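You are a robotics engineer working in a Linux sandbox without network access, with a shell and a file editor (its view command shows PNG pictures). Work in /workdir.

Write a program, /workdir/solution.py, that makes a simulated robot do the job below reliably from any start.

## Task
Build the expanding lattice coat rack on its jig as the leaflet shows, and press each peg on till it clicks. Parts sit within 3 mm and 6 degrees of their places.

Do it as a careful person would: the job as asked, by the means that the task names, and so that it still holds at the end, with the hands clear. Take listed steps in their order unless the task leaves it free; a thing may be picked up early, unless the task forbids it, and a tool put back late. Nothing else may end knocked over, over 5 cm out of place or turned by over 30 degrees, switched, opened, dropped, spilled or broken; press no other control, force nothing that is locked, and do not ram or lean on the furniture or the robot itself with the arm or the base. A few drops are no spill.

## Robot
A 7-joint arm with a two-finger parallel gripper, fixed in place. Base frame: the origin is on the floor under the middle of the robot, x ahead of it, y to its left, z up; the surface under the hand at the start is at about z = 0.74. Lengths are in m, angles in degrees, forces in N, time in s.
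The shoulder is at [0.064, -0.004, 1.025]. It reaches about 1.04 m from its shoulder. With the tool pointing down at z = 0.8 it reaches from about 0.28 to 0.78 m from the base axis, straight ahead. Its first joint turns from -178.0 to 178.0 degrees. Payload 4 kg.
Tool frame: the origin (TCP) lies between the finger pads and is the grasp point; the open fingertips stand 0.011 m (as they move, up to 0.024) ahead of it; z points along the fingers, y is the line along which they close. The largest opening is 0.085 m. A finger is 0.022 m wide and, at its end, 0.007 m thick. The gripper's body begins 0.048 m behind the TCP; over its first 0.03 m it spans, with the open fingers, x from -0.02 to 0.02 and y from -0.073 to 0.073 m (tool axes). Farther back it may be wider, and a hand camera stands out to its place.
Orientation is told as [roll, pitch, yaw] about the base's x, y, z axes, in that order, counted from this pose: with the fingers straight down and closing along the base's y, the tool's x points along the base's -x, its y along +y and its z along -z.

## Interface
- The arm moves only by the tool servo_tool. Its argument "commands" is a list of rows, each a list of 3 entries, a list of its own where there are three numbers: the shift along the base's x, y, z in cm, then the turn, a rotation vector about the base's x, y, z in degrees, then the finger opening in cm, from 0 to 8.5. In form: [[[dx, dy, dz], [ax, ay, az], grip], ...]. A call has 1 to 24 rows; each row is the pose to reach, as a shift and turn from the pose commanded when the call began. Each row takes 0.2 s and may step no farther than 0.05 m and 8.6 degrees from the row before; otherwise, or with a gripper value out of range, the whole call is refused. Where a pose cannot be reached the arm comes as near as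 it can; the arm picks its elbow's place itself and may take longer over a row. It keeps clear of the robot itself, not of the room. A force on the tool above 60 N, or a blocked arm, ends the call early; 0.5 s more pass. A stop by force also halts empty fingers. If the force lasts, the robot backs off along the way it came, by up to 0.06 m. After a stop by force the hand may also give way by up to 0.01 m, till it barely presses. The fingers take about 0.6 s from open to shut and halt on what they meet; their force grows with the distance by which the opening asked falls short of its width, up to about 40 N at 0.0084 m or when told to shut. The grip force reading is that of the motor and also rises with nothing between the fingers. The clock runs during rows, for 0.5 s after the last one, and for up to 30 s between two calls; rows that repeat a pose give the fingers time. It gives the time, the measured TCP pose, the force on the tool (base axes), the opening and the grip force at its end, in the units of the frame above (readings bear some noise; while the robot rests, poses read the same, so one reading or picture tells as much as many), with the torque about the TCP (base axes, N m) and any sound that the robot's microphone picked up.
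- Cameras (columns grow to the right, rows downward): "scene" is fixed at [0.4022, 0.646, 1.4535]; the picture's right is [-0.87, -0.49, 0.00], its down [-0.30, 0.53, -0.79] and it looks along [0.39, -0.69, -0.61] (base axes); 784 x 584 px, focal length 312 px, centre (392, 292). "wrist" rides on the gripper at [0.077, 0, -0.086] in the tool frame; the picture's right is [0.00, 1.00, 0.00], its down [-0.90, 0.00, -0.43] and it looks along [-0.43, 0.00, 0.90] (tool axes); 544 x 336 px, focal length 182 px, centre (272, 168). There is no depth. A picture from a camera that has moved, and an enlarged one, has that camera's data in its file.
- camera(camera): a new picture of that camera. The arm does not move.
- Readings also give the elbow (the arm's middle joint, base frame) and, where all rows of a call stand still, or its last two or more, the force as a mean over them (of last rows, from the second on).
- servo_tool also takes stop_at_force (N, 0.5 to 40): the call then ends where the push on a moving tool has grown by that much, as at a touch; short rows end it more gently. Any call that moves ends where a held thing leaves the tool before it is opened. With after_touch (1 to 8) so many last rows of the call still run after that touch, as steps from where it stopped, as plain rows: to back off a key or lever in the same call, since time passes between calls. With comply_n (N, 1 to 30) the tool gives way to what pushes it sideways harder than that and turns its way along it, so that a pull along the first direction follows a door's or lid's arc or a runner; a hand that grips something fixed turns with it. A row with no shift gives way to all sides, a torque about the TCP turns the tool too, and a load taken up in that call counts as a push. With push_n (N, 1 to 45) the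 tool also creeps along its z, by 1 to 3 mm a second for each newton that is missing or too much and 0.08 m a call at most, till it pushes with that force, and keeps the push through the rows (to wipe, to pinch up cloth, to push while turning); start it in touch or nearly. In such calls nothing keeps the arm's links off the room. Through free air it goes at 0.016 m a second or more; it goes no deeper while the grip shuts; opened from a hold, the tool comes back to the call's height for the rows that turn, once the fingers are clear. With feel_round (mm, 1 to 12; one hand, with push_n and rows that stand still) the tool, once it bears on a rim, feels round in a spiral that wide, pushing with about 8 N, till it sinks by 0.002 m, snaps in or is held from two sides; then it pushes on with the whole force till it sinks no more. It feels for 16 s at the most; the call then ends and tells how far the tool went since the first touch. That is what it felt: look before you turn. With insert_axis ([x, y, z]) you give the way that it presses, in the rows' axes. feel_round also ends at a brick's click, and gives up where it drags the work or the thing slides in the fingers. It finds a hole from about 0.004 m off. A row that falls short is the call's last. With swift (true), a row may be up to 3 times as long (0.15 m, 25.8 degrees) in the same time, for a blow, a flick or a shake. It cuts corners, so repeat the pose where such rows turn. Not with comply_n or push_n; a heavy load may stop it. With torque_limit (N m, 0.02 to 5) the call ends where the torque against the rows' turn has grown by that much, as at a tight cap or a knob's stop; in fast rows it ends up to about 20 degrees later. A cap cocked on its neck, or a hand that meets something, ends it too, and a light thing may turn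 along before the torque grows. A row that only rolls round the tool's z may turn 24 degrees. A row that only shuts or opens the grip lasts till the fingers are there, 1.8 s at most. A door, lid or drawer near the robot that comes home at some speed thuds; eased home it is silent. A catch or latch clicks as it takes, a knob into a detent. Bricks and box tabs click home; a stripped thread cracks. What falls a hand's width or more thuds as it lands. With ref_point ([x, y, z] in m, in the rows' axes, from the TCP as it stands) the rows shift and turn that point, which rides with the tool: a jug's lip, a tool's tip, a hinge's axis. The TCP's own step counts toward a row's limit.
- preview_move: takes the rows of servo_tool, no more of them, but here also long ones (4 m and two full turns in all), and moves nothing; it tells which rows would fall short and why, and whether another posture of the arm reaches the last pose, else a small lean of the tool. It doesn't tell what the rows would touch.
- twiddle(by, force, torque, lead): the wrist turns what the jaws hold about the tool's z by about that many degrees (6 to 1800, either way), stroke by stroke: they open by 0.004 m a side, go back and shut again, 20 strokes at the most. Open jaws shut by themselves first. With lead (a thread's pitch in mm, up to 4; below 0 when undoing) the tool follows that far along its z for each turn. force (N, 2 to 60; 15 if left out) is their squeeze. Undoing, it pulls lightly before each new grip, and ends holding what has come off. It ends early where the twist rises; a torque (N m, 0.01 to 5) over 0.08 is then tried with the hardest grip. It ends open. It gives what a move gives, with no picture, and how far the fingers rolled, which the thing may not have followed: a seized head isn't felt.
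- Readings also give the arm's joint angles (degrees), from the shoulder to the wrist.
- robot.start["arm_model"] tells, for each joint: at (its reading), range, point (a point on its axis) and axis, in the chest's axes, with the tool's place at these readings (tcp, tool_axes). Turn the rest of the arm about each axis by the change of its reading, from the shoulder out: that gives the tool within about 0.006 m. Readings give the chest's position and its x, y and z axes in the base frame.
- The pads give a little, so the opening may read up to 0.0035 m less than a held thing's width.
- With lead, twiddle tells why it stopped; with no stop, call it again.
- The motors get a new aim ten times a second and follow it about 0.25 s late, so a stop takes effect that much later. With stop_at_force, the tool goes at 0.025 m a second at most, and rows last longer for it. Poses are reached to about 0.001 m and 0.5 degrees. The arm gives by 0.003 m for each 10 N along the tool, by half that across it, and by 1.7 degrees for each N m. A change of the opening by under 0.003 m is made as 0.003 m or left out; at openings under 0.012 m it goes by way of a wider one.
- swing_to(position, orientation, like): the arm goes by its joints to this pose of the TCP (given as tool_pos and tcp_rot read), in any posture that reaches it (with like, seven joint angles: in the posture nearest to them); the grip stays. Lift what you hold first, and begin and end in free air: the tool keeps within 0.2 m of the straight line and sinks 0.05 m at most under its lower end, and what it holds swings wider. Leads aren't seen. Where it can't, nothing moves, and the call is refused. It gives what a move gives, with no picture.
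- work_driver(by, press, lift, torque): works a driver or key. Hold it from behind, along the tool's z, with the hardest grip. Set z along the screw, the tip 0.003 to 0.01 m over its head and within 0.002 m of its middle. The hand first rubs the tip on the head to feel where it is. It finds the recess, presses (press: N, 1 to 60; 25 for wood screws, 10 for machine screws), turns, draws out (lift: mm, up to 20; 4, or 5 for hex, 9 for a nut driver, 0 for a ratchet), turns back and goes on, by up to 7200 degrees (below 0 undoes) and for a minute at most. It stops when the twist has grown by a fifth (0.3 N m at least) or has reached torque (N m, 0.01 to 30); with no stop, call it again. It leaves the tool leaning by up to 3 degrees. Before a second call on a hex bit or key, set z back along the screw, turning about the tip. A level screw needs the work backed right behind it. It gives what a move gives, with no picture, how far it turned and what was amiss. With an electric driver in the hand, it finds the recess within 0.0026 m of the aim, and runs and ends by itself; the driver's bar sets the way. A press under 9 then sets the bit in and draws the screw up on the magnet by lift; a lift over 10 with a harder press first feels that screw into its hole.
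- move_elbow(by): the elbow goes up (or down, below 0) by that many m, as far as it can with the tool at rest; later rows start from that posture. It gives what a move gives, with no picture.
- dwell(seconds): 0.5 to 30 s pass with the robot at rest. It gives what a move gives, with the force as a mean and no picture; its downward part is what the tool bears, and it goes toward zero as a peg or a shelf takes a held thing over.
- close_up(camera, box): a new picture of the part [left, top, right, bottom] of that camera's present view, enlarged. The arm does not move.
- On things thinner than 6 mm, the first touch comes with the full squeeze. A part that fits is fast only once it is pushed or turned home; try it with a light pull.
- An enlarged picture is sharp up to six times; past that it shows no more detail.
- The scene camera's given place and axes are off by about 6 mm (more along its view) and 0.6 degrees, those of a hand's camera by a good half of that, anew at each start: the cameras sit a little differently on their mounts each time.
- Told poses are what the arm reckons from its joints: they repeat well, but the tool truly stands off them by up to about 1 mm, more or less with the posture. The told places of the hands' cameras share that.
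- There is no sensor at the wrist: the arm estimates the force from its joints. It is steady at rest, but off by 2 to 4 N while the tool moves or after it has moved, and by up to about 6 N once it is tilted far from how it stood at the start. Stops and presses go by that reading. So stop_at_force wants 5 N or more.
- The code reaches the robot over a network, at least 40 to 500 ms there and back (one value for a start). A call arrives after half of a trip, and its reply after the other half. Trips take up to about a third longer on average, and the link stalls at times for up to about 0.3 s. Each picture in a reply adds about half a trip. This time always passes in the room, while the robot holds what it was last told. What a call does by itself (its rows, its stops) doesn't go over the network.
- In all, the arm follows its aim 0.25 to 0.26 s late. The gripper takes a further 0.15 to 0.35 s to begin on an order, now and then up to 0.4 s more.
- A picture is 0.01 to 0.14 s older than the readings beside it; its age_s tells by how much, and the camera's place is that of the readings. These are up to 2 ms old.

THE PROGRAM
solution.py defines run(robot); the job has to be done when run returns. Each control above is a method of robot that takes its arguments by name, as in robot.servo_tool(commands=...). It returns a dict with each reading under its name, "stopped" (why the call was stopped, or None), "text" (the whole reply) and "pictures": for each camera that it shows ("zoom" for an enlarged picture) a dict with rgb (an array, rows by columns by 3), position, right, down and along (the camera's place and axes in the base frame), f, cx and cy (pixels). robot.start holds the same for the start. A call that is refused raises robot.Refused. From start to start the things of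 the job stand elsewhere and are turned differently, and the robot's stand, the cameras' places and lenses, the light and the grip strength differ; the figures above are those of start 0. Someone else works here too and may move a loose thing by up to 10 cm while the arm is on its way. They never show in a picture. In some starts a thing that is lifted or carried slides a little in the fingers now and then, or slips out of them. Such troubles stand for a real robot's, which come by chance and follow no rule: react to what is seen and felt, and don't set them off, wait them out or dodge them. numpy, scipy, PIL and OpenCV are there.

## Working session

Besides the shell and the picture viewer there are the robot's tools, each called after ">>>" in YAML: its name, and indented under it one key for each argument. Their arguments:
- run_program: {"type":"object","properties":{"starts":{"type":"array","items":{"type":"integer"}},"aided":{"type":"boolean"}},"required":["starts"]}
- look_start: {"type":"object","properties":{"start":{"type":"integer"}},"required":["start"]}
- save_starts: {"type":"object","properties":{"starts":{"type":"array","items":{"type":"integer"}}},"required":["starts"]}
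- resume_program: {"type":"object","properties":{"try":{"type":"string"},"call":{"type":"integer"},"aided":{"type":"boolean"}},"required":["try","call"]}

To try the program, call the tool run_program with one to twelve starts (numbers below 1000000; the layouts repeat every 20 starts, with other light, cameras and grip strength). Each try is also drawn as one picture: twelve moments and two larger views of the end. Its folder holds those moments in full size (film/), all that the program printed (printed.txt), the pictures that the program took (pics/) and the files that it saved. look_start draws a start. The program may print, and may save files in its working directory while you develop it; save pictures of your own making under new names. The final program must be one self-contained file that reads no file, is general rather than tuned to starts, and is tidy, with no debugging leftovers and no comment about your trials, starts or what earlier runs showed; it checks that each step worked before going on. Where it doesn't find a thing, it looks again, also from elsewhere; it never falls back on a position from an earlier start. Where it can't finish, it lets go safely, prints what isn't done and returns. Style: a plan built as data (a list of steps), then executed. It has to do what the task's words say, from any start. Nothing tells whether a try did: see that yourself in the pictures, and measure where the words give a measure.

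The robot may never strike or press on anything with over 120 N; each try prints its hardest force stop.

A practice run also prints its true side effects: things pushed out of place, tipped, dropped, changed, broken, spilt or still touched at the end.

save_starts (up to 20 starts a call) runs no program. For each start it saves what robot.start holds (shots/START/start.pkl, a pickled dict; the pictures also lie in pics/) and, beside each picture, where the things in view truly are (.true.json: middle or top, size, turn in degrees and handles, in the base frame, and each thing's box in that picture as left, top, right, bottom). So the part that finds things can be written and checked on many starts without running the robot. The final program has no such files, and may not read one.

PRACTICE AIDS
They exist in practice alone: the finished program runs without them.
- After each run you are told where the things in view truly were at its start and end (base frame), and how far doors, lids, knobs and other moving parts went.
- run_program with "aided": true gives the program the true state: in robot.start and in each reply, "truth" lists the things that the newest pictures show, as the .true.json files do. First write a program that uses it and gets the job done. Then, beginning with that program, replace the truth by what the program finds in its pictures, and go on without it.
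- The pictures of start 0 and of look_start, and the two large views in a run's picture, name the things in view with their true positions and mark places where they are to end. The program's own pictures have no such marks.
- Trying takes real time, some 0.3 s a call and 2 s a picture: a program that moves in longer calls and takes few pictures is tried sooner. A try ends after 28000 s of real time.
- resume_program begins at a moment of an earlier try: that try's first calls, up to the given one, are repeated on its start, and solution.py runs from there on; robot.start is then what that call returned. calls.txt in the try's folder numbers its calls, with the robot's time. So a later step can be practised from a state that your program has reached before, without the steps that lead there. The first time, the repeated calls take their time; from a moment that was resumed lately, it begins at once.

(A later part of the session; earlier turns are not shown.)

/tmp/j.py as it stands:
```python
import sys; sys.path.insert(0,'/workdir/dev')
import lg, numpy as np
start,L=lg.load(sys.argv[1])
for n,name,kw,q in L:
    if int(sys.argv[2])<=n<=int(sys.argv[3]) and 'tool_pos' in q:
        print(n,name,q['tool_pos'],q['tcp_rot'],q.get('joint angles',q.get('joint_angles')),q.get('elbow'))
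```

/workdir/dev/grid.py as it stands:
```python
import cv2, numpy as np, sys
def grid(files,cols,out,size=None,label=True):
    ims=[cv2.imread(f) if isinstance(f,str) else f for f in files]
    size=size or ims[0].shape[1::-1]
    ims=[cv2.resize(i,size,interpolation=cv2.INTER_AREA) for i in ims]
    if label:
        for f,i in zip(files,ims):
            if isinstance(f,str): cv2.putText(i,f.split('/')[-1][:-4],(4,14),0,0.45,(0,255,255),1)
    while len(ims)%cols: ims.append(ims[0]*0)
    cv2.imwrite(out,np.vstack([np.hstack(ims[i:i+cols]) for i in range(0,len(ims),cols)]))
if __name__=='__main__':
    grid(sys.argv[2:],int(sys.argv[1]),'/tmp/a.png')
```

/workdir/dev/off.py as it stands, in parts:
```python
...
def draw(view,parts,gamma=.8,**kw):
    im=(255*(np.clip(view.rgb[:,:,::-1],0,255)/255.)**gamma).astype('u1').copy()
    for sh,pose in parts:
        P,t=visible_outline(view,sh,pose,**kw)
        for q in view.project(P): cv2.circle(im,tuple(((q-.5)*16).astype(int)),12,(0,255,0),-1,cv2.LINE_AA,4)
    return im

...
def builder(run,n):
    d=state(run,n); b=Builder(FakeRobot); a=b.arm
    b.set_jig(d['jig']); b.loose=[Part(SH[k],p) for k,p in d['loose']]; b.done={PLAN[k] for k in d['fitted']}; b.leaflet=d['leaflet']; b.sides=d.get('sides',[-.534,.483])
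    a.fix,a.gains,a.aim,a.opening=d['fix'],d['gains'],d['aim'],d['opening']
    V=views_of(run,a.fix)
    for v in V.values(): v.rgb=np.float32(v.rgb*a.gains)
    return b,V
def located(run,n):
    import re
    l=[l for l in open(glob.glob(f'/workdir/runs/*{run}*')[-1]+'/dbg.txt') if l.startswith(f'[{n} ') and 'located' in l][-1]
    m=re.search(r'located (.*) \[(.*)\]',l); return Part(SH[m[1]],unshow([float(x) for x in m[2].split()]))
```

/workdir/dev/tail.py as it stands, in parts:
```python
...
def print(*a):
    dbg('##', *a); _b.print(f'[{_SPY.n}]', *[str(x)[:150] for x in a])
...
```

```bash
cd /workdir && grep -E "spotted|sides|leaflet" runs/018_start13/dbg.txt | cut -c1-150 | head -60; awk -F'[][ ]' '$2>=280 && $2<=290' runs/018_start13/dbg.txt | cut -c1-150 | tail -12
```

```text
[23 42s] leaflet [855.5 -94.6 741.1   0.    0.    1.5] 0.85
[27 49s] sides -0.53 0.48
[29 52s]   spotted pin True [734.5 237.3 744.7  -0.   -0.    0. ] 0 0.99 1.0 False
[29 52s]   spotted pin True [595.  237.4 745.7  -0.    0.   -0. ] 0 0.99 0.93 False
[29 52s]   spotted pin True [711.3 193.7 746.2  -0.   -0.    0. ] 0 1.0 0.72 False
[29 52s]   spotted pin True [641.6 237.5 747.4  -0.    0.   -0. ] 0 0.99 0.26 False
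[29 52s]   spotted pin True [688.1 237.3 745.9  -0.   -0.    0. ] 0 0.96 0.37 False
[29 52s]   spotted pin True [664.7 193.  745.6  -0.   -0.    0. ] 0 0.96 0.47 False
[29 52s]   spotted pin True [618.2 192.8 744.4  -0.    0.   -0. ] 0 0.97 0.51 False
[30 52s]   spotted short slat False [622.5 332.7 757.8   3.4 -20.2 -36.2] 0 0.74 0.14 False
[30 52s]   spotted peg True [733.9 347.7 747.8   0.   -0.1  -0. ] 0 0.91 0.64 False
[30 52s]   spotted peg True [664.5 302.9 751.2  -0.1   0.   -0. ] 0 0.97 0.94 False
[30 52s]   spotted peg True [710.1 303.1 750.5   0.   -0.   -0. ] 0 0.97 0.83 False
[30 52s]   spotted peg True [687.4 346.9 750.1   0.   -0.   -0. ] 0 0.99 0.72 False
[30 52s]   spotted peg True [619.2 302.9 751.6   0.    0.    0. ] 0 0.98 0.87 False
[30 52s]   spotted peg True [595.4 348.  747.1   0.    0.    0. ] 0 0.98 0.64 False
[30 52s]   spotted peg True [641.7 347.1 749.4   0.1   0.    0. ] 0 1.0 0.69 False
[30 52s]   spotted peg False [ 755.3  373.7  724.7   -0.4   25.2 -130. ] 0 0.77 1.0 False
[30 52s]   spotted peg False [638.3 353.9 777.5 178.9  25.6 -76.6] 0 0.72 0.9 False
[30 52s]   spotted peg False [ 757.6  368.2  725.9    1.3   41.7 -137.5] 0 0.79 0.28 True
[30 52s]   spotted peg False [607.8 493.2 748.2 174.8  79.7 171.5] 0 0.75 0.77 False
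[30 52s]   spotted peg False [607.7 493.4 747.9 174.6  79.6 171.6] 0 0.74 0.0 True
[32 86s]   spotted long slat False [ 623.7 -240.2  753.4    7.2    0.6    8.9] 0 1.0 1.0 False
[32 86s]   spotted long slat False [ 684.4 -304.9  755.3    4.4    0.     0. ] 0 1.0 0.98 False
[32 86s]   spotted short slat False [ 527.9 -455.4  741.1  -26.1    0.8  -12.5] 0 1.0 1.0 False
[32 86s]   spotted short slat False [ 615.6 -384.4  753.8   -3.1    1.7    4.7] 0 1.0 0.99 False
[32 86s]   spotted short slat False [ 599.2 -387.2  743.3   36.8   -2.7    4.5] 0 0.73 0.0 False
[32 86s]   spotted short slat False [ 782.3 -428.3  746.   -19.6   -4.6   16.4] 0 1.0 0.97 False
[32 86s]   spotted short slat False [ 774.9 -350.   756.3   -0.4   -9.4    5.7] 0 1.0 1.0 False
[35 105s]   spotted peg False [ 897.  -239.1  732.4   -5.7   55.4   71.5] 0 0.72 0.99 False
[310 568s]   spotted peg False [ 211.  -284.1  751.2 -176.    86.6 -178.3] 0 0.73 0.38 False
[310 568s]   spotted peg False [ 211.  -284.1  751.2 -176.    86.6 -178.3] 0 0.73 0.38 False
[310 568s]   spotted peg False [ 234.5 -281.4  758.5  153.6   82.1  -22.6] 0 0.74 0.39 False
[310 568s]   spotted peg False [ 264.8 -284.   751.6 -165.3   77.8   19.8] 0 0.77 0.45 False
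[312 586s]   spotted peg True [733.8 346.7 750.9  -0.    0.1  -0. ] 0 0.98 0.81 False
[458 803s]   spotted peg True [687.4 347.9 748.7   0.1   0.    0. ] 0 0.95 1.0 False
[507 906s]   spotted peg True [595.4 347.9 749.    0.    0.    0. ] 0 0.97 0.99 False
[285 459s]   located peg [ 886.2 -245.3  757.6    0.1   -0.1   -0. ] 0 0.35 0.98
[285 459s]   located peg [ 873.2 -222.9  742.3    0.    -0.    -0. ] 0 0.26 0.99
[285 459s]   located peg [ 887.9 -184.3  744.6   -0.1   -0.1    0. ] 0 0.3 0.01
[285 459s]   located peg [ 905.3 -226.   763.5   -0.     0.1   -0. ] 0 0.23 0.22
[285 459s] ## Trying to fit the peg at right: the peg isn't where it was.
[285 459s] fit the peg at right upset
[287 469s]   in place fit the peg at right [-2.7 -0.5 -0.3  1.2  4.3  0. ] 0.19 3.07 0.12
[287 469s]   in place fit the peg at right [-2.3 -0.1 -3.1  0.9  4.7  0. ] 0.19 5.07 0.12
[287 469s]   in place fit the peg at right [-3.2 -1.1  1.2 -1.2  5.5 -0.1] 0.2 4.16 0.16
[288 469s]   in place fit the short slat at right - far right [ 0.7  0.   0.1 -0.2 -0.1  0.2] 0.99 0.83 0.99
[289 469s]   in place fit the short slat at near left - left [ 0.4  0.1 -0.5 -0.1 -0.3 -0.1] 0.98 0.97 0.94
[290 469s]   in place fit the long slat at near right - middle - far left [ 0.5 -0.1 -0.2 -0.3  0.1  0. ] 0.83 0.75 0.99
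```

```bash
cd /workdir && grep -E "spotted (pin|peg) False" runs/01[678]*/dbg.txt | awk '$(NF-2)>0.79' | cut -c1-170 | head -50; echo; grep -hE "spotted (pin|peg) True" runs/01[678]*/dbg.txt | awk '{print $4, $(NF-2), $(NF-1)}' | sort -k2 -n | head -30
```

```text
runs/016_start9/dbg.txt:[639 1043s]   spotted peg False [ 604.5  148.7  756.2   80.6   88.5 -121.5] 0.53 0.89 0.91 False
runs/017_start19/dbg.txt:[44 81s]   spotted pin False [649.5 -27.4 762.1 179.4  47.8 -90. ] 0.63 0.93 0.58 False
runs/017_start19/dbg.txt:[52 95s]   spotted pin False [ 648.   -26.6  765.3 -176.6   46.9  -96.5] 0.63 0.82 0.63 True
runs/017_start19/dbg.txt:[54 101s]   spotted pin False [650.3 -26.7 770.4 178.2  43.4 -90. ] 0.64 0.93 0.61 True
runs/017_start19/dbg.txt:[115 239s]   spotted pin False [652.3 -28.8 766.  175.6  54.1 -82.3] 0.61 0.93 0.58 False
runs/017_start19/dbg.txt:[124 253s]   spotted pin False [ 648.2  -26.3  764.  -175.4   43.4  -95.9] 0.65 0.92 0.62 True
runs/017_start19/dbg.txt:[126 261s]   spotted pin False [650.3 -26.6 773.9 178.9  48.7 -89.6] 0.63 0.93 0.65 True
runs/017_start19/dbg.txt:[126 261s]   spotted pin False [ 717.7  -93.4  759.4 -178.9   76.6  179.7] 0.4 0.96 0.95 False
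runs/017_start19/dbg.txt:[191 350s]   spotted pin False [ 650.7  -31.8  781.5 -176.1   49.5  -82.3] 0.61 0.88 0.53 False
runs/017_start4/dbg.txt:[64 136s]   spotted pin False [630.5 159.4 753.9  -3.2  54.1 -80.1] 0.55 0.85 0.98 False
runs/018_start10/dbg.txt:[30 48s]   spotted peg False [ 751.   364.   748.4    0.4   25.9 -136.8] 0 0.88 1.0 False
runs/018_start10/dbg.txt:[30 48s]   spotted peg False [ 758.2  376.   721.7   -3.1   29.4 -136.8] 0 0.92 0.0 False
runs/018_start10/dbg.txt:[30 48s]   spotted peg False [582.  367.6 746.7  -1.6  25.3 -59.9] 0 0.91 1.0 False
runs/018_start10/dbg.txt:[633 1362s]   spotted pin False [726.6 -38.7 778.6 174.8  25.5 -36.2] 0 0.8 0.45 False
runs/018_start19/dbg.txt:[30 45s]   spotted peg False [ 749.6  363.4  749.1    4.6   24.8 -123.4] 0 0.84 1.0 False
runs/018_start19/dbg.txt:[30 45s]   spotted peg False [ 752.3  373.9  725.3   -6.3   27.1 -136.6] 0 0.85 0.0 False
runs/018_start19/dbg.txt:[30 45s]   spotted peg False [593.9 353.  785.2 180.   21.3 -53.2] 0 0.92 0.0 True
runs/018_start4/dbg.txt:[30 56s]   spotted peg False [ 750.   361.6  749.5    1.    24.4 -136.7] 0 0.86 1.0 False
runs/018_start4/dbg.txt:[218 390s]   spotted pin False [ 774.5  215.5  743.3 -169.8   82.3  165.5] 0 0.99 0.92 False
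runs/018_start4/dbg.txt:[634 1112s]   spotted pin False [622.6   6.9 754.5   7.2  33.7  25.8] 0 0.8 0.48 False
runs/018_start4/dbg.txt:[674 1218s]   spotted pin False [470.5 -65.1 759.8 180.   28.   16.3] 0 0.87 0.87 False
runs/018_start4/dbg.txt:[713 1305s]   spotted pin False [482.1 -59.9 760.4 176.2  26.1  16.7] 0 0.86 0.76 False
runs/018_start4/dbg.txt:[739 1394s]   spotted pin False [849.1 171.1 746.  161.6  82.   52.8] 0 0.9 0.76 False
runs/018_start4/dbg.txt:[766 1453s]   spotted pin False [ 845.   108.2  774.8  173.7   60.2 -109.9] 0 0.87 0.29 False
runs/018_start4/dbg.txt:[766 1453s]   spotted pin False [ 852.9  154.   748.3 -176.6   84.8   80.6] 0 0.92 0.75 False
runs/018_start6/dbg.txt:[30 46s]   spotted peg False [ 749.7  366.5  747.4   -0.1   26.1 -130. ] 0 0.8 1.0 False
runs/018_start6/dbg.txt:[30 46s]   spotted peg False [641.  353.1 768.3 177.7  24.8 -86.6] 0 0.84 0.86 False

pin 0.7 0.0
pin 0.7 0.0
pin 0.7 0.0
pin 0.7 0.0
pin 0.7 0.0
pin 0.7 0.0
pin 0.7 0.01
pin 0.7 0.02
pin 0.7 0.04
pin 0.7 0.13
pin 0.7 0.13
pin 0.7 0.14
pin 0.71 0.0
pin 0.71 0.0
pin 0.71 0.0
pin 0.71 0.0
pin 0.71 0.0
pin 0.71 0.0
pin 0.71 0.0
pin 0.71 0.0
pin 0.71 0.0
pin 0.71 0.0
pin 0.71 0.0
pin 0.71 0.0
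pin 0.71 0.0
pin 0.71 0.0
pin 0.71 0.0
pin 0.71 0.0
pin 0.71 0.0
pin 0.71 0.0
```

```bash
cd /workdir && grep -hE "spotted (long|short) slat" runs/01[678]*/dbg.txt | awk '{print $(NF-2), $(NF-1)}' | sort -n | uniq -c | head -40;  grep -h "in place" runs/01[678]*/dbg.txt | awk '$(NF-2)>0.55 {print $5,$7, $(NF-2), $(NF-1), $NF}' | sort -k3 -n | head -40
```

```text
      1 0.7 0.06
      1 0.72 0.0
      2 0.73 0.0
      1 0.73 0.01
      1 0.73 0.11
      1 0.73 0.16
      1 0.74 0.14
      1 0.74 0.95
      1 0.75 0.06
      1 0.75 0.15
      1 0.75 0.94
      1 0.76 0.18
      1 0.76 0.97
      2 0.77 0.0
      1 0.77 0.96
      1 0.78 0.01
      1 0.78 0.15
      1 0.8 0.01
      1 0.82 0.01
      1 0.82 0.2
      1 0.84 0.0
      1 0.85 0.03
      1 0.86 0.0
      1 0.86 0.01
      1 0.86 0.05
      1 0.86 0.2
      1 0.87 0.95
      1 0.88 0.03
      1 0.88 0.08
      1 0.89 1.0
      1 0.9 0.01
      1 0.9 0.36
      1 0.91 0.02
      1 0.91 0.86
      3 0.91 1.0
      1 0.92 1.0
      1 0.93 0.97
      1 0.93 0.99
      3 0.93 1.0
      1 0.94 0.0
fit peg 0.58 3.5 0.67
fit pin 0.66 2.1 1.0
fit peg 0.68 7.7 0.71
fit pin 0.69 0.99 1.0
fit peg 0.7 7.41 0.59
fit pin 0.7 2.83 1.0
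fit pin 0.72 2.59 1.0
fit pin 0.72 2.85 1.0
fit pin 0.73 2.44 1.0
fit pin 0.76 0.36 1.0
fit pin 0.76 1.93 1.0
fit pin 0.76 2.14 1.0
fit pin 0.76 2.53 1.0
fit pin 0.79 2.37 1.0
fit pin 0.79 2.64 1.0
fit pin 0.8 0.67 1.0
fit pin 0.8 1.29 1.0
fit pin 0.8 1.4 1.0
fit pin 0.8 1.54 1.0
fit pin 0.8 2.44 1.0
fit long 0.81 1.93 1.0
fit pin 0.81 0.49 1.0
fit pin 0.81 2.17 1.0
fit pin 0.81 2.39 1.0
fit long 0.82 0.84 1.0
fit long 0.82 1.55 0.99
fit pin 0.82 0.53 1.0
fit pin 0.82 0.98 1.0
fit pin 0.82 2.06 1.0
fit pin 0.82 2.47 1.0
fit pin 0.82 3.07 1.0
press peg 0.82 2.51 0.97
fit long 0.83 0.75 0.99
fit long 0.83 0.79 1.0
fit long 0.83 0.85 1.0
fit long 0.83 0.94 0.99
fit pin 0.83 0.82 1.0
fit pin 0.83 1.08 1.0
fit pin 0.83 1.11 1.0
fit pin 0.83 1.84 1.0
```

```bash
cd /workdir && f() { awk -F'[][ ]' -v a=$2 -v b=$3 '$2>=a && $2<=b' runs/018_start$1/dbg.txt | grep -v -E "in place|spotted" | cut -c1-190; echo; }; f 4 372 384; f 19 318 365; f 10 203 245
```

```text
[376 652s]   located short slat [ 785.  -450.4  753.6   17.8   -5.4   16.2] 0 0.98 0.99
[376 652s]   grasp [ 778.2 -449.6  774.6  171.5  -35.1   20.5] held [  -6.9    0.    20.7 -155.2  -30.    -0. ] 34.17
[378 656s]   still [ 0.3 -0.  -0.1  0.   0.   0.1] 0.97
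[381 662s]   gripped 0.0 [ 0.7 -0.2 -0.1  0.3  0.1  0.1]
[383 665s] ## Trying to fit the short slat at right - far right: the short slat isn't properly between the fingers.
[383 665s] fit the short slat at right - far right upset

[321 534s]   located short slat [446.  -23.9 742.   96.9  -0.3  90.1] 0 0.68 1.0
[321 534s]   located short slat [440.4 -24.2 745.1  -6.1  -0.1 -89.8] 0 0.88 0.98
[321 534s]   grasp [443.3 -24.2 770.7 173.   -0.1 -89.8] held [  0.    0.   24.2 180.    0.    0. ] 32.0
[323 549s]   still [ 0.3 -0.2 -0.1  0.  -0.   0. ] 0.9
[326 552s]   gripped 0.0 [ 0.3 -0.9 -3.   0.1  0.1  0.2]
[328 555s] ## Trying to fit the short slat at right - far right: the short slat isn't properly between the fingers.
[328 555s] fit the short slat at right - far right upset
[354 661s] fit the short slat at right - far right 
[358 666s]   located short slat [435.9 -25.3 739.8  82.9  -0.1 -89.3] 0 0.67 1.0
[358 666s]   located short slat [431.2 -24.2 745.4  -0.3   0.1 -89.4] 0 1.0 0.98
[358 666s]   grasp [431.2 -24.2 765.3 180.    0.1 -89.4] held [  0.    0.   19.7 180.    0.    0. ] 32.0
[360 679s]   still [-0.  0. -0.  0. -0.  0.] 0.99
[363 682s]   gripped 22.0 [ 0.5 -0.7 -0.2 -0.2 -0.3  0.1]

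[206 333s]   located short slat [ 825.  -366.1  754.1   -0.6    7.1   -3.7] 0 1.0 0.97
[206 333s]   grasp [ 816.3 -365.5  777.2  180.   -27.9   -3.7] held [ -3.   -0.   24.5 180.  -35.    0. ] 32.0
[208 336s]   still [ 0.4 -0.1 -0.1 -0.  -0.   0. ] 1.0
[211 340s]   gripped 0.0 [ 5.   2.6 -6.5 -0.3  0.5 -0. ]
[213 343s] ## Trying to fit the short slat at near right - right: the short slat isn't properly between the fingers.
[213 343s] fit the short slat at near right - right upset
[219 346s] fit the short slat at near right - right 
[223 353s]   located short slat [ 785.6 -432.5  756.    -0.2    0.    23.6] 0 0.99 0.98
[223 353s]   grasp [ 778.7 -430.4  774.9  163.9  -29.    31.6] held [  -5.     0.    19.6 -166.2  -30.    -0. ] 33.75
[225 356s]   still [-0.2 -0.4 -0.  -0.  -0.   0. ] 0.98
[228 360s]   gripped 23.6 [ 0.2  0.2 -0.6 -0.3  0.1 -0. ]
[233 369s]   as held [ 0.3  0.4 -0.4 -0.1  0.5  0. ] 0.99
[233 369s]   in hand [ 0.3  0.4 -0.4 -0.1  0.5  0. ] 0.99 23.6
[233 369s]   put down [450.5 -31.2 769.4 180.  -30.5  90. ] [449.6 -25.1 749.   14.   -0.   90.3]
[237 375s] fit the short slat at near right - right 
[241 381s]   located short slat [448.6 -25.2 745.5   1.3  -0.   90.5] 0 1.0 0.98
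[241 381s]   grasp [448.6 -25.2 765.9 180.    0.  -89.5] held [ -0.    0.   19.7 180.    0.    0. ] 32.0
[243 385s]   still [ 0.  -0.1 -0.1 -0.   0.  -0. ] 0.98
```

```bash
cd /workdir && grep -h -A3 -E "  grasp" runs/01[678]*/dbg.txt | grep -E "grasp|gripped" | paste - - | awk '{for(i=1;i<=NF;i++) if($i=="gripped") w=$(i+1); if (w>13 && w<30 || w<5) print}' | sed 's/  */ /g' | grep -v " 18.0\| 32.7" | cut -c1-200 | awk '{print}' | grep -E "\-(2|3|4)[0-9][0-9]\.[0-9]* 7" | head -90
```

```text
[163 240s] grasp [ 685.6 -249.5 775. 180. -0.1 -0. ] held [ -0. 0. 19.7 179.9 0. 0. ] 32.02	[168 253s] gripped 22.0 [-0.4 -0.6 -0.3 -0.2 -0.1 0.1]
[182 271s] grasp [ 617.8 -370.5 774.7 180. 0.1 -2.6] held [ 6. 0. 19.6 179.4 0. 0. ] 32.1	[187 279s] gripped 22.0 [-0.4 -0.3 -0.2 -0.1 -0. 0. ]
[202 300s] grasp [ 889.9 -273.8 767.6 180. -34.9 5.1] held [ -3. 0. 24.5 179.9 -35. 0. ] 32.02	[208 308s] gripped 22.0 [-0.5 0.1 0.9 0.1 0.1 0.2]
[222 327s] grasp [ 686.1 -308.7 775.3 180. -0.1 -2.1] held [ 0. -0. 19.6 179.8 0. 0. ] 32.03	[227 339s] gripped 22.0 [ 0.3 -0.1 -0.4 -0.4 -0.1 0.3]
[240 356s] grasp [ 537.6 -430.5 772.1 180. -6.5 10.4] held [ 0. 0. 19.4 178.6 0. 0. ] 32.24	[245 363s] gripped 22.0 [-0.8 0.1 -0.7 0. -0.1 -0.2]
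[259 384s] grasp [ 776.1 -455.6 769.7 180. -35. 3.7] held [ -1. -0. 23. -146.7 -35. 0. ] 33.88	[264 392s] gripped 23.6 [ 0.5 -0.2 -0.2 -0.1 0. 0.3]
[161 248s] grasp [ 653.1 -226.5 774.6 180. -0. -1.4] held [ 0. 0. 19.6 179.5 0. 0. ] 32.08	[166 262s] gripped 22.0 [ 0. -0.3 -0.2 -0. 0.1 0.1]
[181 280s] grasp [ 593.6 -381.4 775.1 180. -0.1 9.8] held [ 0. 0. 19.6 179.4 0. 0. ] 32.1	[186 289s] gripped 22.0 [-0.3 -0. 0.1 0.3 0. 0.1]
[200 309s] grasp [ 762.1 -385.5 777.4 180. -25. 5.6] held [ -6.7 0. 21.2 179.2 -25. 0. ] 32.14	[205 317s] gripped 22.0 [ 0.7 -0.2 -0.5 -0. -0.1 0. ]
[219 336s] grasp [ 684.1 -319.6 775.1 180. -0. 1.9] held [ 0. 0. 19.6 179.6 0. 0. ] 32.07	[224 348s] gripped 22.0 [-0.3 0.4 -0.3 0.3 -0. -0.1]
[278 428s] grasp [ 817.3 -444.7 772.1 180. -48.4 8.2] held [ -8.7 0. 19.9 178.7 -55. 0. ] 32.22	[283 435s] gripped 22.0 [ 0.3 -0.7 1. 0.2 -0.3 -0.1]
[161 257s] grasp [ 536.9 -215. 769. 180. 0. -0.7] held [ 78. 0. 17.6 148.3 0. 0. ] 33.97	[166 267s] gripped 24.0 [-0.3 -0.2 -0.1 0.1 -0.1 -0. ]
[203 320s] grasp [ 542.4 -309.4 773.2 -176. -6.4 -32.9] held [ -0. -0. 19.7 180. 0. 0. ] 32.0	[208 328s] gripped 22.0 [-0.3 -0. 0.6 -0.4 -0.1 -0.5]
[224 350s] grasp [ 825.1 -379.1 775. 180. -33.7 4.9] held [ -3.7 0. 24.7 -180. -40. 0. ] 32.01	[229 357s] gripped 22.0 [ 0. 0.2 -0.6 0.2 0. -0.1]
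[244 378s] grasp [ 742.2 -307.5 777.2 180. -9.9 7.8] held [ 5.1 0. 22.4 179.8 -10. 0. ] 32.03	[249 389s] gripped 22.0 [-0.2 0.9 -0.1 -0.2 -0. -0. ]
[303 469s] grasp [ 786.2 -440.4 780.4 180. -32.3 -2.2] held [ 14.7 0. 40.2 179.9 -40. 0. ] 32.02	[308 476s] gripped 22.0 [ 0.3 -0.4 0.7 0.2 -0.1 -0.2]
[312 530s] grasp [ 748.1 -249.2 775.5 180. -5. -0.1] held [ -65.7 0. 14.9 -180. -5. 0. ] 32.0	[317 542s] gripped 22.0 [-0.1 -0.2 -0.3 -0.2 0.1 -0.1]
[331 562s] grasp [ 590.2 -341. 774.8 180. -0. 7.6] held [ 0. 0. 19.6 179.7 0. 0. ] 32.05	[336 572s] gripped 22.0 [-0.2 0.4 -0.4 0.1 0.2 0.1]
[351 595s] grasp [ 820. -380.2 774. 180. -33.2 6. ] held [ -8.2 0. 20.9 -179.8 -40. 0. ] 32.04	[356 603s] gripped 22.0 [ 0.4 -0.5 -0.5 -0.1 -0.3 -0.1]
[371 627s] grasp [ 685.7 -290.6 774.7 180. 0.1 -2. ] held [ 0. 0. 19.7 180. 0. 0. ] 32.0	[376 640s] gripped 22.0 [-0.1 0.2 0.5 -0.1 0.1 -0.2]
[389 659s] grasp [ 520.7 -437.5 766.8 180. 0.1 -20.3] held [ -0. 0. 16.8 -144.6 0. -0. ] 33.73	[394 668s] gripped 23.6 [-0.1 0.4 -1. 0. 0. 0.2]
[424 719s] grasp [ 742.9 -449.7 774.1 180. -25. -12.9] held [ -6.5 0. 20.5 -158. -30. -0. ] 34.14	[429 727s] gripped 24.0 [ 0.6 0.3 -0.5 -0.3 -0.1 -0. ]
[163 282s] grasp [ 679.3 -245.3 775.7 180. -0.1 0.3] held [ 0. 0. 19.7 180. 0. 0. ] 32.0	[168 297s] gripped 22.1 [-0. -0.4 0.3 0.2 0.2 0.3]
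[182 317s] grasp [ 610.5 -352.6 775.7 180. 0.2 -12.9] held [ 0. -0. 19.7 -179.9 0. 0. ] 32.02	[187 327s] gripped 22.1 [ 0.3 0.2 0.1 0.2 0. -0.1]
[202 350s] grasp [ 597.9 -410.6 775.4 180. 0.1 1.6] held [ 0. 0. 19.6 -179.7 0. 0. ] 32.05	[207 359s] gripped 22.1 [ 0.5 0.3 -0.4 0.1 0.2 0.1]
[220 378s] grasp [ 686.9 -295.4 775. 180. 0.1 3.1] held [ -0. 0. 19.6 179.8 0. -0. ] 32.03	[225 392s] gripped 22.1 [ 1. -0.1 -0.4 0. 0.2 0.3]
[241 415s] grasp [ 772.5 -397.9 777.3 180. -24.8 -0.1] held [ -1.1 0. 23.6 178.7 -25. 0. ] 32.22	[246 425s] gripped 22.1 [ 0.5 -0.3 0.3 -0.1 0.2 -0.1]
[261 449s] grasp [ 798.1 -437.2 778.1 180. -33.5 -1.5] held [ 14.7 0. 40.1 179.8 -40. 0. ] 32.04	[266 457s] gripped 22.1 [0.2 0. 0.5 0.2 0. 0.1]
[165 249s] grasp [ 680.4 -245.4 776. 180. -0.1 0.5] held [ -0. 0. 19.6 179.6 0. 0. ] 32.08	[170 263s] gripped 22.1 [ 0.1 -0.1 -0.3 -0.1 0. 0.2]
[184 280s] grasp [ 473.1 -296.6 765.8 180. -0.1 22.4] held [ 0. 0. 19.6 179.6 0. 0. ] 32.07	[190 290s] gripped 22.1 [-0.3 -0.2 -0.3 0. 0. -0.1]
[204 309s] grasp [ 773.8 -368.6 778.4 180. -25. 12.8] held [ -1.2 0. 23.7 179.1 -25. 0. ] 32.15	[209 317s] gripped 22.1 [ 0. 0. 0.1 -0.3 -0.1 0.3]
[223 336s] grasp [ 686.4 -306.2 776.2 180. -0.1 3.1] held [ 0. 0. 19.6 179.6 0. -0. ] 32.08	[228 348s] gripped 22.1 [ 0.1 0.1 -0. -0.1 -0.1 -0.1]
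[243 367s] grasp [ 890.1 -295.9 768.5 180. -39.9 8. ] held [ -8.3 0. 20.9 179.9 -40. 0. ] 32.02	[249 375s] gripped 22.1 [ 0.5 -0.2 -0.6 -0.1 -0.2 0.2]
[264 397s] grasp [ 544. -379.7 774. 180. -7.2 -1.7] held [ 0. 0. 19.7 180. 0. 0. ] 32.01	[269 405s] gripped 22.1 [ 0.3 -0.3 0.2 0.1 -0. -0.1]
[348 550s] grasp [ 623.2 -227.6 774.8 180. 0. -6.9] held [ 0. 0. 19.4 178.7 0. 0. ] 32.21	[353 563s] gripped 22.0 [-0.1 -0. 0. -0.1 -0.1 0. ]
[367 580s] grasp [ 517.5 -343.1 770.7 180. -5.2 10.1] held [ -0. 0. 19.3 178.3 0. 0. ] 32.29	[372 588s] gripped 22.0 [-0.4 -0.6 0.3 -0.2 -0.2 -0.1]
[388 609s] grasp [ 757.4 -349.2 777.5 180. -15. -1.2] held [ 2. 0. 22.8 178.8 -15. 0. ] 32.2	[393 616s] gripped 22.0 [-0.2 -0.1 -0.2 -0. -0.3 0. ]
[408 636s] grasp [ 716.8 -303.9 775.8 180. -5. 3.1] held [ -0. 0. 20.4 179. -5. 0. ] 32.17	[413 648s] gripped 22.0 [ 0.1 -0. 0.1 0.1 -0.2 -0.1]
[435 675s] grasp [ 587.7 -453.1 769.2 180. 0.1 -0.1] held [ 0. 0. 16.9 -145. 0. 0. ] 33.76	[440 683s] gripped 23.6 [-0.3 -0.3 -0.1 0.1 0.1 -0. ]
[179 312s] grasp [ 684.5 -249. 775.6 180. -0.2 0. ] held [ -0. -0. 19.7 179.9 0. 0. ] 32.02	[184 328s] gripped 22.0 [-0.3 -0.1 0.1 -0. 0.1 0.2]
[199 351s] grasp [ 475.5 -282.2 765. 180. 0.1 -34.1] held [ 0. -0. 19.5 179.2 0. 0. ] 32.13	[205 362s] gripped 22.0 [-0. 0.5 -0.5 -0.1 0.2 0.1]
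[219 386s] grasp [ 745.4 -364.2 776.6 180. -15. -3.1] held [ -3.9 0. 21.3 179.1 -15. 0. ] 32.16	[224 396s] gripped 22.0 [ 0.5 -0.1 -0.1 -0.1 0.1 -0.2]
[242 423s] grasp [ 684.7 -305.2 775.2 180. -0.1 0. ] held [ -0. 0. 19.6 179.6 0. 0. ] 32.07	[247 438s] gripped 22.0 [ 0. -0.1 -0.8 0. -0. -0.3]
[261 460s] grasp [ 545.9 -437.2 772.9 180. -7.4 0.4] held [ 0. 0. 19.6 179.8 0. 0. ] 32.04	[266 470s] gripped 22.0 [ 0.5 -0.2 0.2 -0.3 0.3 -0. ]
[279 492s] grasp [ 771. -454.5 772.3 180. -45.1 16.2] held [ -2.6 0. 23.7 -159.9 -40. 0. ] 34.1	[288 507s] grasp [ 771. -454.6 771.5 180. -45.2 16.2] held [ -2.5 0. 23.7 -160.3 -40. 0. ] 34.08
[297 522s] grasp [ 770.8 -454.5 772.3 180. -45.2 16.2] held [ -2.5 0. 23.7 -160.1 -40. 0. ] 34.09	[306 538s] grasp [ 770.8 -454.4 772.2 180. -45.2 16.3] held [ -2.6 0. 23.7 -159.9 -40. 0. ] 34.1
[315 552s] grasp [ 770.9 -454.6 772. 180. -45.3 16.3] held [ -2.5 0. 23.7 -160.2 -40. 0. ] 34.09	[324 568s] grasp [ 770.8 -454.4 772. 180. -45.1 16.2] held [ -2.5 0. 23.7 -160.3 -40. 0. ] 34.08
[333 583s] grasp [ 770.7 -454.4 772.5 180. -45.2 16.2] held [ -2.6 0. 23.7 -159.9 -40. 0. ] 34.1	[342 598s] grasp [ 770.8 -454.4 772.4 180. -45.2 16.2] held [ -2.6 0. 23.7 -160. -40. -0. ] 34.09
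[351 613s] grasp [ 770.9 -454.5 772.3 180. -45.1 16.2] held [ -2.6 0. 23.7 -160.1 -40. 0. ] 34.09	[360 629s] grasp [ 770.9 -454.5 771.7 180. -45.1 16.2] held [ -2.5 0. 23.7 -160.3 -40. -0. ] 34.08
[369 645s] grasp [ 770.9 -454.4 771.7 180. -45.2 16.2] held [ -2.5 0. 23.6 -160.5 -40. 0. ] 34.08	[378 660s] grasp [ 771. -454.5 772. 180. -45.2 16.2] held [ -2.6 0. 23.7 -160. -40. 0. ] 34.09
[161 249s] grasp [ 678.9 -235.1 775.6 180. -0. 6.1] held [ 0. 0. 19.5 179. 0. 0. ] 32.17	[166 264s] gripped 22.0 [-0.3 0.2 -0.4 0.4 0.2 0.1]
[181 283s] grasp [ 469. -305.4 766. 180. -0. -6. ] held [ 0. 0. 19.5 179. 0. 0. ] 32.17	[187 293s] gripped 22.0 [-0.1 -0. -0. -0.2 -0. -0.5]
[201 314s] grasp [ 771.6 -392.4 777.2 180. -25. -3.2] held [ -6.6 -0. 21.1 178.9 -25. 0. ] 32.19	[206 323s] gripped 22.0 [ 1. 0.1 -0.1 0.1 0.2 0. ]
[220 344s] grasp [ 689.5 -315.9 775.9 180. 0. -0.6] held [ 0. 0. 19.5 178.8 0. 0. ] 32.2	[225 360s] gripped 22.0 [-0.5 0.6 0.1 -0.3 -0.3 -0.2]
[238 378s] grasp [ 592.1 -457.5 765.8 180. 0.1 -0.3] held [-12. -0. 19.5 179.3 0. 0. ] 32.11	[244 388s] gripped 22.0 [ 0.5 0.2 -0.8 -0. -0.1 -0.2]
[257 410s] grasp [ 723.3 -476.5 769.3 180. -24.7 -12.9] held [ -6.8 0. 21.2 179.9 -25. 0. ] 32.01	[263 419s] gripped 22.0 [ 0.2 -0.6 -0.1 -0.1 -0.1 0.2]
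[158 216s] grasp [ 656.6 -233.8 774.7 180. -0. -9.1] held [-12. 0. 19.5 179. 0. 0. ] 32.18	[163 241s] gripped 21.9 [ 0.3 -0.5 0.3 -0. -0. 0.1]
[201 288s] grasp [ 685.3 -305.7 775.2 180. 0. -0.1] held [ 0. -0. 19.5 179.2 0. -0. ] 32.14	[206 301s] gripped 21.9 [-0. -0.7 -0.2 0.3 0.1 -0.1]
[220 319s] grasp [ 749.6 -356. 777.3 180. -15. -2.5] held [ -3.8 0. 21.3 178.9 -15. 0. ] 32.18	[225 327s] gripped 21.9 [-0.5 -0.2 0.2 0.2 0.1 0.1]
[241 349s] grasp [ 525.5 -387. 771.8 180. -5.8 16.6] held [ -0. 0. 19.3 177.8 0. 0. ] 32.36	[246 357s] gripped 21.9 [-0.2 0.4 -0.8 -0.1 0.1 -0.2]
[165 272s] grasp [ 651.2 -243.6 775.6 180. -0. 4.2] held [ -0. 0. 19.7 180. 0. 0. ] 32.0	[170 280s] gripped 22.0 [-0.5 0.7 -0.6 0. -0.2 -0.4]
[185 301s] grasp [ 584. -360. 775.7 180. 0.1 5.9] held [ 0. 0. 19.7 180. 0. 0. ] 32.0	[190 308s] gripped 22.0 [ 0.3 -0.4 -0.5 0.1 0.2 0.2]
[206 333s] grasp [ 816.3 -365.5 777.2 180. -27.9 -3.7] held [ -3. -0. 24.5 180. -35. 0. ] 32.0	[211 340s] gripped 0.0 [ 5. 2.6 -6.5 -0.3 0.5 -0. ]
[223 353s] grasp [ 778.7 -430.4 774.9 163.9 -29. 31.6] held [ -5. 0. 19.6 -166.2 -30. -0. ] 33.75	[228 360s] gripped 23.6 [ 0.2 0.2 -0.6 -0.3 0.1 -0. ]
[259 406s] grasp [ 684.9 -305.9 775. 180. -0.1 0.1] held [ 0. 0. 19.7 180. 0. 0. ] 32.0	[264 414s] gripped 22.0 [-0.4 -0.4 0.3 -0. 0.1 0.1]
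[278 433s] grasp [ 601.1 -474.8 766.6 180. -5. 19.6] held [ 29.9 -0. 23.2 180. -5. 0. ] 32.0	[284 442s] gripped 22.0 [ 0.4 -0.2 0.3 -0.1 -0.2 0. ]
[300 464s] grasp [ 847.3 -379.8 773.6 180. -34.9 -3.9] held [ -8.3 0. 20.9 180. -40. 0. ] 32.0	[305 478s] gripped 22.0 [ 0.8 0.2 0.1 0. 0.1 -0.3]
[163 264s] grasp [ 684.7 -250.7 775.6 180. 0. -0.1] held [ 0. -0. 19.7 180. 0. 0. ] 32.0	[168 272s] gripped 22.1 [ 0.2 0.4 -0.3 0. 0.1 0.1]
[183 292s] grasp [ 607.7 -362.8 775.3 180. 0.1 -2.5] held [ -0. 0. 19.7 180. 0. 0. ] 32.0	[188 300s] gripped 22.1 [ 0.4 0.4 -0.4 -0.3 -0.2 -0.2]
[202 322s] grasp [ 767.9 -372.2 777.3 180. -24.9 8.5] held [ -6.9 -0. 21.2 180. -25. 0. ] 32.0	[207 329s] gripped 22.1 [ 0. -0.1 0.1 0. 0.2 -0.1]
[221 350s] grasp [ 685.3 -312. 775.4 180. 0.1 -4.5] held [ 0. 0. 19.7 180. 0. 0. ] 32.0	[226 358s] gripped 22.1 [0.2 0.1 0. 0.1 0.2 0.1]
[239 377s] grasp [ 533.8 -432.1 772.2 180. -6.1 11.2] held [ -0. 0. 19.7 180. 0. 0. ] 32.0	[244 385s] gripped 22.1 [ 0.2 -0.1 -0.3 -0.1 0. 0.1]
[259 408s] grasp [ 767.9 -454.7 772.6 164.6 -24.7 27.5] held [ -14.8 0. 16.2 -161. -20. 0. ] 34.06	[264 416s] gripped 24.1 [ 0. -0. -0. 0.1 0.1 0.2]
[166 285s] grasp [ 623.6 -241.8 775.8 180. -0. 8.7] held [ -0. 0. 19.7 180. 0. 0. ] 32.0	[171 294s] gripped 22.0 [-0.3 0.3 -0.2 -0. -0. 0.1]
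[185 313s] grasp [ 771.4 -350.6 777.9 180. -20.1 5.3] held [ -5.9 0. 21.3 180. -20. 0. ] 32.0	[190 320s] gripped 22.0 [-0.4 -0.5 0.2 0.1 0.1 -0. ]
[208 347s] grasp [ 615.6 -384.3 775.7 180. 0. 5. ] held [ 0. 0. 19.7 180. 0. 0. ] 32.0	[213 355s] gripped 22.0 [ 0.4 -0.3 -0.1 0.1 0.1 -0.1]
[226 373s] grasp [ 684.4 -305.4 775.6 180. -0.1 -0. ] held [ 0. 0. 19.7 180. 0. 0. ] 32.0	[231 381s] gripped 22.0 [ 1. -0.2 -0.3 -0. -0.1 0.2]
[246 401s] grasp [ 767.9 -427.3 777.6 180. -35.1 14.7] held [ -3. 0. 24.5 180. -35. 0. ] 32.0	[251 408s] gripped 22.0 [-0.1 -0.3 -0.7 0. 0. 0.1]
[266 432s] grasp [ 530.2 -452.4 765.9 180. -0.1 -11.7] held [ 0. 0. 19.7 180. 0. 0. ] 32.0	[272 440s] gripped 22.0 [ 0.3 -0.3 -0.3 -0.1 0.1 -0. ]
[188 354s] grasp [ 623.2 -227.6 776.5 180. -0. -6.9] held [ 0. 0. 19.7 180. 0. 0. ] 32.0	[193 360s] gripped 22.0 [-0.1 0.2 0.1 -0. -0.4 0.1]
[207 378s] grasp [ 517.5 -343.2 771. 180. -5.3 10.1] held [ 0. 0. 19.7 180. 0. 0. ] 32.0	[212 384s] gripped 22.0 [ 0.5 -0.1 -0.1 -0.1 -0.2 0.1]
[226 403s] grasp [ 757.7 -349.2 777. 180. -15.1 -1.2] held [ 1.6 0. 22.9 180. -15. 0. ] 32.0	[231 409s] gripped 22.0 [ 0.3 0.6 -0.3 0.2 0.1 0.1]
[245 427s] grasp [ 716.6 -303.8 776.5 180. -5. 3.1] held [ 0. 0. 20.6 180. -5. 0. ] 32.0	[250 434s] gripped 22.0 [-0.1 -0. -0.6 -0. 0. 0.4]
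[266 454s] grasp [ 767. -423.3 774.6 158.7 -9.3 32. ] held [ 0. 0. 20.2 -159.1 -10. 0. ] 34.12	[271 461s] gripped 22.9 [ 0.8 2.2 -3. -0.4 0.1 0.2]
[303 509s] grasp [ 587.9 -453.6 767.9 180. -0.1 0. ] held [ -0. 0. 16.9 -145.1 0. 0. ] 33.76	[308 516s] gripped 23.6 [-0.4 -0.3 -0.1 0.1 0.2 0.1]
[279 492s] grasp [ 684.6 -249.5 775.3 180. -0.1 -0.1] held [ 0. -0. 19.7 180. 0. 0. ] 32.0	[284 501s] gripped 22.0 [-0.4 -0.4 -0.4 -0. 0.3 0.3]
[299 523s] grasp [ 475.4 -282.1 765.6 180. -0.1 -34.1] held [ 0. -0. 19.7 180. 0. 0. ] 32.0	[305 533s] gripped 22.0 [-0.2 0.4 -0.1 -0.2 0. 0. ]
[319 558s] grasp [ 745.5 -364.3 777. 180. -15.1 -3.1] held [ -4.2 0. 21.4 180. -15. 0. ] 32.0	[324 566s] gripped 22.0 [ 0.3 0.2 -0.4 0.4 0.3 -0.2]
[338 588s] grasp [ 684.5 -305.3 775.2 180. -0. -0.1] held [ -0. 0. 19.7 180. 0. 0. ] 32.0	[343 598s] gripped 22.0 [ 0.4 0.1 0.4 0.1 -0. -0.1]
[357 620s] grasp [ 545.8 -437.1 773.5 180. -7.5 0.3] held [ 0. 0. 19.7 180. 0. 0. ] 32.0	[362 628s] gripped 22.0 [ 0.5 0.2 -0.7 0.2 -0.1 0. ]
```

```bash
cd /workdir && python dev/lg.py calls 018_start10 206 213 | cut -c1-220; python dev/lg.py calls 018_start19 321 328 | cut -c1-220;  python dev/lg.py calls 018_start4 376 383 | cut -c1-220; python /tmp/j.py 018_start10 206 213
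```

```text
206 close_up
207 servo_tool 4 {} [ 79.5   0.8 -36.5] [0.8158, -0.3659, 0.8044] [-0.1, 27.9, 176.2] [0.7, 1.4, 0.5] 0.0332 0.0  
208 close_up
209 servo_tool 2 {} [  0.5   0.4 -19.2] [0.817, -0.3657, 0.7851] [-0.1, 27.9, 176.2] [-0.6, 1.4, 2.5] 0.0332 0.0  
210 servo_tool 2 {'stop_at_force': 12} [ 0.  0. -8.] [0.8175, -0.3668, 0.7848] [0.3, 28.2, 176.2] [-3.0, 2.3, 8.6] 0.0335 0.2  
211 servo_tool 2 {} [0. 0. 0.] [0.8175, -0.3682, 0.7852] [0.3, 28.4, 176.3] [-2.9, 1.4, 8.7] 0.0 14.2  
212 servo_tool 2 {} [0. 0. 0.] [0.8172, -0.3681, 0.7851] [0.3, 28.4, 176.3] [-0.7, 1.4, 1.3] 0.0319 0.1  
213 servo_tool 3 {} [ 0.   0.  26.9] [0.8173, -0.3654, 0.8039] [0.1, 27.9, 176.2] [-0.9, 1.1, 0.1] 0.0319 0.1  
321 close_up
322 servo_tool 15 {} [ 48.7   1.  -81.9] [0.4458, -0.0244, 0.7901] [7.2, 0.1, 90.0] [-3.0, 0.6, -0.4] 0.0319 0.1  
323 close_up
324 servo_tool 2 {} [ -1.4  -0.  -11.4] [0.4443, -0.0242, 0.7782] [7.2, 0.1, 90.0] [-1.5, 1.6, 0.8] 0.0319 0.1  
325 servo_tool 2 {'stop_at_force': 12} [-1. -0. -8.] [0.4429, -0.0242, 0.7705] [7.2, 0.1, 90.0] [-1.2, 1.2, 1.3] 0.0319 0.2  
326 servo_tool 2 {} [0. 0. 0.] [0.4446, -0.0245, 0.7735] [6.9, 0.2, 90.0] [0.9, 1.3, 7.2] 0.0 26.9  
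327 servo_tool 2 {} [0. 0. 0.] [0.4444, -0.0245, 0.7736] [6.9, 0.2, 90.0] [-0.2, 1.6, 0.3] 0.0319 0.0  
328 servo_tool 2 {} [ 2.4  0.  19.4] [0.4455, -0.0244, 0.7899] [6.9, 0.1, 90.0] [-1.2, 1.2, 0.4] 0.0319 0.0  
376 close_up
377 servo_tool 6 {} [ 83.1   3.7 -47.6] [0.7775, -0.4452, 0.8065] [8.6, 34.8, -159.9] [-1.9, 3.9, -1.7] 0.034 0.1  
378 close_up
379 servo_tool 3 {} [  0.4  -3.5 -23.9] [0.7778, -0.4488, 0.7826] [8.2, 35.2, -159.6] [-1.9, 0.8, 2.3] 0.034 0.0  
380 servo_tool 2 {'stop_at_force': 12} [ 0.3 -0.9 -8. ] [0.7788, -0.4489, 0.7746] [8.1, 35.2, -159.6] [-3.0, 0.7, 1.8] 0.034 0.1  
381 servo_tool 2 {} [0. 0. 0.] [0.7786, -0.4492, 0.775] [8.2, 35.2, -159.6] [-2.9, 0.8, 1.7] 0.0 21.7  
382 servo_tool 2 {} [0. 0. 0.] [0.7786, -0.4492, 0.7749] [8.2, 35.2, -159.6] [-3.1, 0.6, 1.8] 0.034 0.1  
383 servo_tool 4 {} [-1.   3.7 31.8] [0.7773, -0.4459, 0.8066] [8.2, 35.2, -159.6] [1.0, 2.6, -1.5] 0.034 0.0  
207 servo_tool [0.8158, -0.3659, 0.8044] [-0.1, 27.9, 176.2] [-34.3, 73.9, -18.3, 29.8, 5.4, 52.1, 26.9] [0.3897, -0.232, 1.143]
209 servo_tool [0.817, -0.3657, 0.7851] [-0.1, 27.9, 176.2] [-34.3, 75.4, -18.2, 30.1, 5.3, 50.5, 27.2] [0.3929, -0.234, 1.133]
210 servo_tool [0.8175, -0.3668, 0.7848] [0.3, 28.2, 176.2] [-34.3, 75.2, -18.0, 30.8, 5.4, 49.5, 27.0] [0.3929, -0.2329, 1.1339]
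211 servo_tool [0.8175, -0.3682, 0.7852] [0.3, 28.4, 176.3] [-34.4, 75.2, -18.1, 30.8, 5.4, 49.4, 27.3] [0.3919, -0.2339, 1.1341]
212 servo_tool [0.8172, -0.3681, 0.7851] [0.3, 28.4, 176.3] [-34.5, 75.1, -18.1, 31.0, 5.3, 49.3, 27.3] [0.392, -0.2339, 1.1352]
213 servo_tool [0.8173, -0.3654, 0.8039] [0.1, 27.9, 176.2] [-34.0, 73.9, -17.9, 29.9, 5.3, 51.9, 26.7] [0.391, -0.231, 1.1429]
```

```bash
cd /workdir && cat > /tmp/v1.py <<'E'
exec(open('/workdir/dev/off.py').read())
b,V=builder('018_start19',317)
p=located('018_start19',321)
q=located('018_start19',358)
ims=[]
for n in (319,321,323):
    if n in V: ims+= [draw(V[n],[p])]
for n in (356,358,360):
    if n in V: ims+= [draw(V[n],[q])]
print([n for n in V if 315<n<362])
grid(ims,3,'/tmp/a.png',size=(544,336))
E
python /tmp/v1.py
```

```text
[319, 321, 323, 330, 331, 332, 334, 336, 338, 340, 342, 344, 348, 350, 352, 354, 356, 358, 360]
```

View /tmp/a.png

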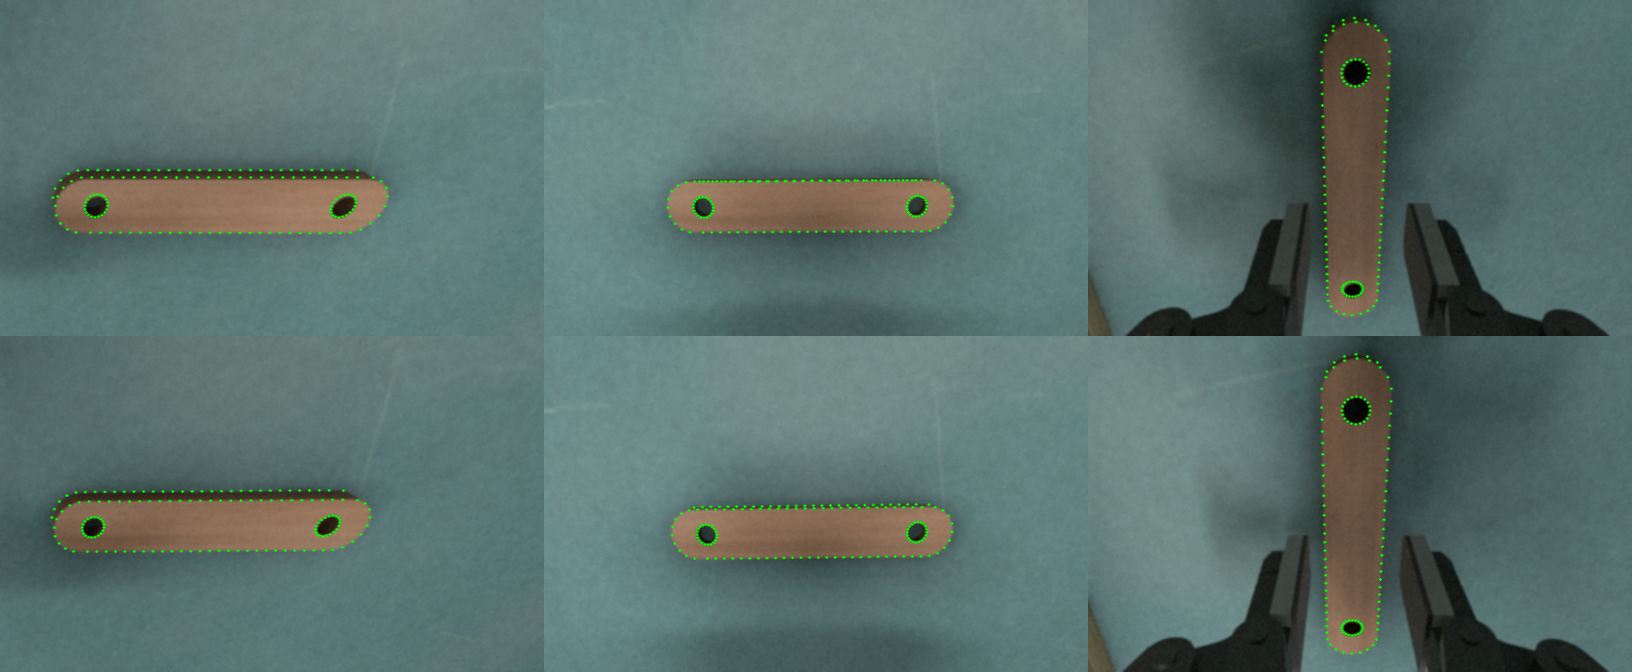

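```bash
cd /workdir && python dev/lg.py pics 018_start10 204 206 208 221 223 225 296 298 300 && cp /tmp/a.png /tmp/b.png && awk -F'[][ ]' '$2>=292 && $2<=305' runs/018_start10/dbg.txt | cut -c1-170
```

```text
[294 456s]   in place fit the short slat at near left - left [ 0.4  0.  -0.2 -0.4 -0.4  0.3] 1.0 0.83 1.0
[294 456s] fit the short slat at right - far right 
[300 464s]   located short slat [ 816.5 -362.1  780.    91.2    9.    -3.8] 0 0.43 0.02
[300 464s]   located short slat [ 852.4 -380.1  751.5   -0.4    5.1   -3.9] 0 1.0 0.98
[300 464s]   grasp [ 847.3 -379.8  773.6  180.   -34.9   -3.9] held [ -8.3   0.   20.9 180.  -40.    0. ] 32.0
[302 474s]   still [-0.2 -0.2 -0.  -0.  -0.  -0. ] 1.0
[305 478s]   gripped 22.0 [ 0.8  0.2  0.1  0.   0.1 -0.3]
```

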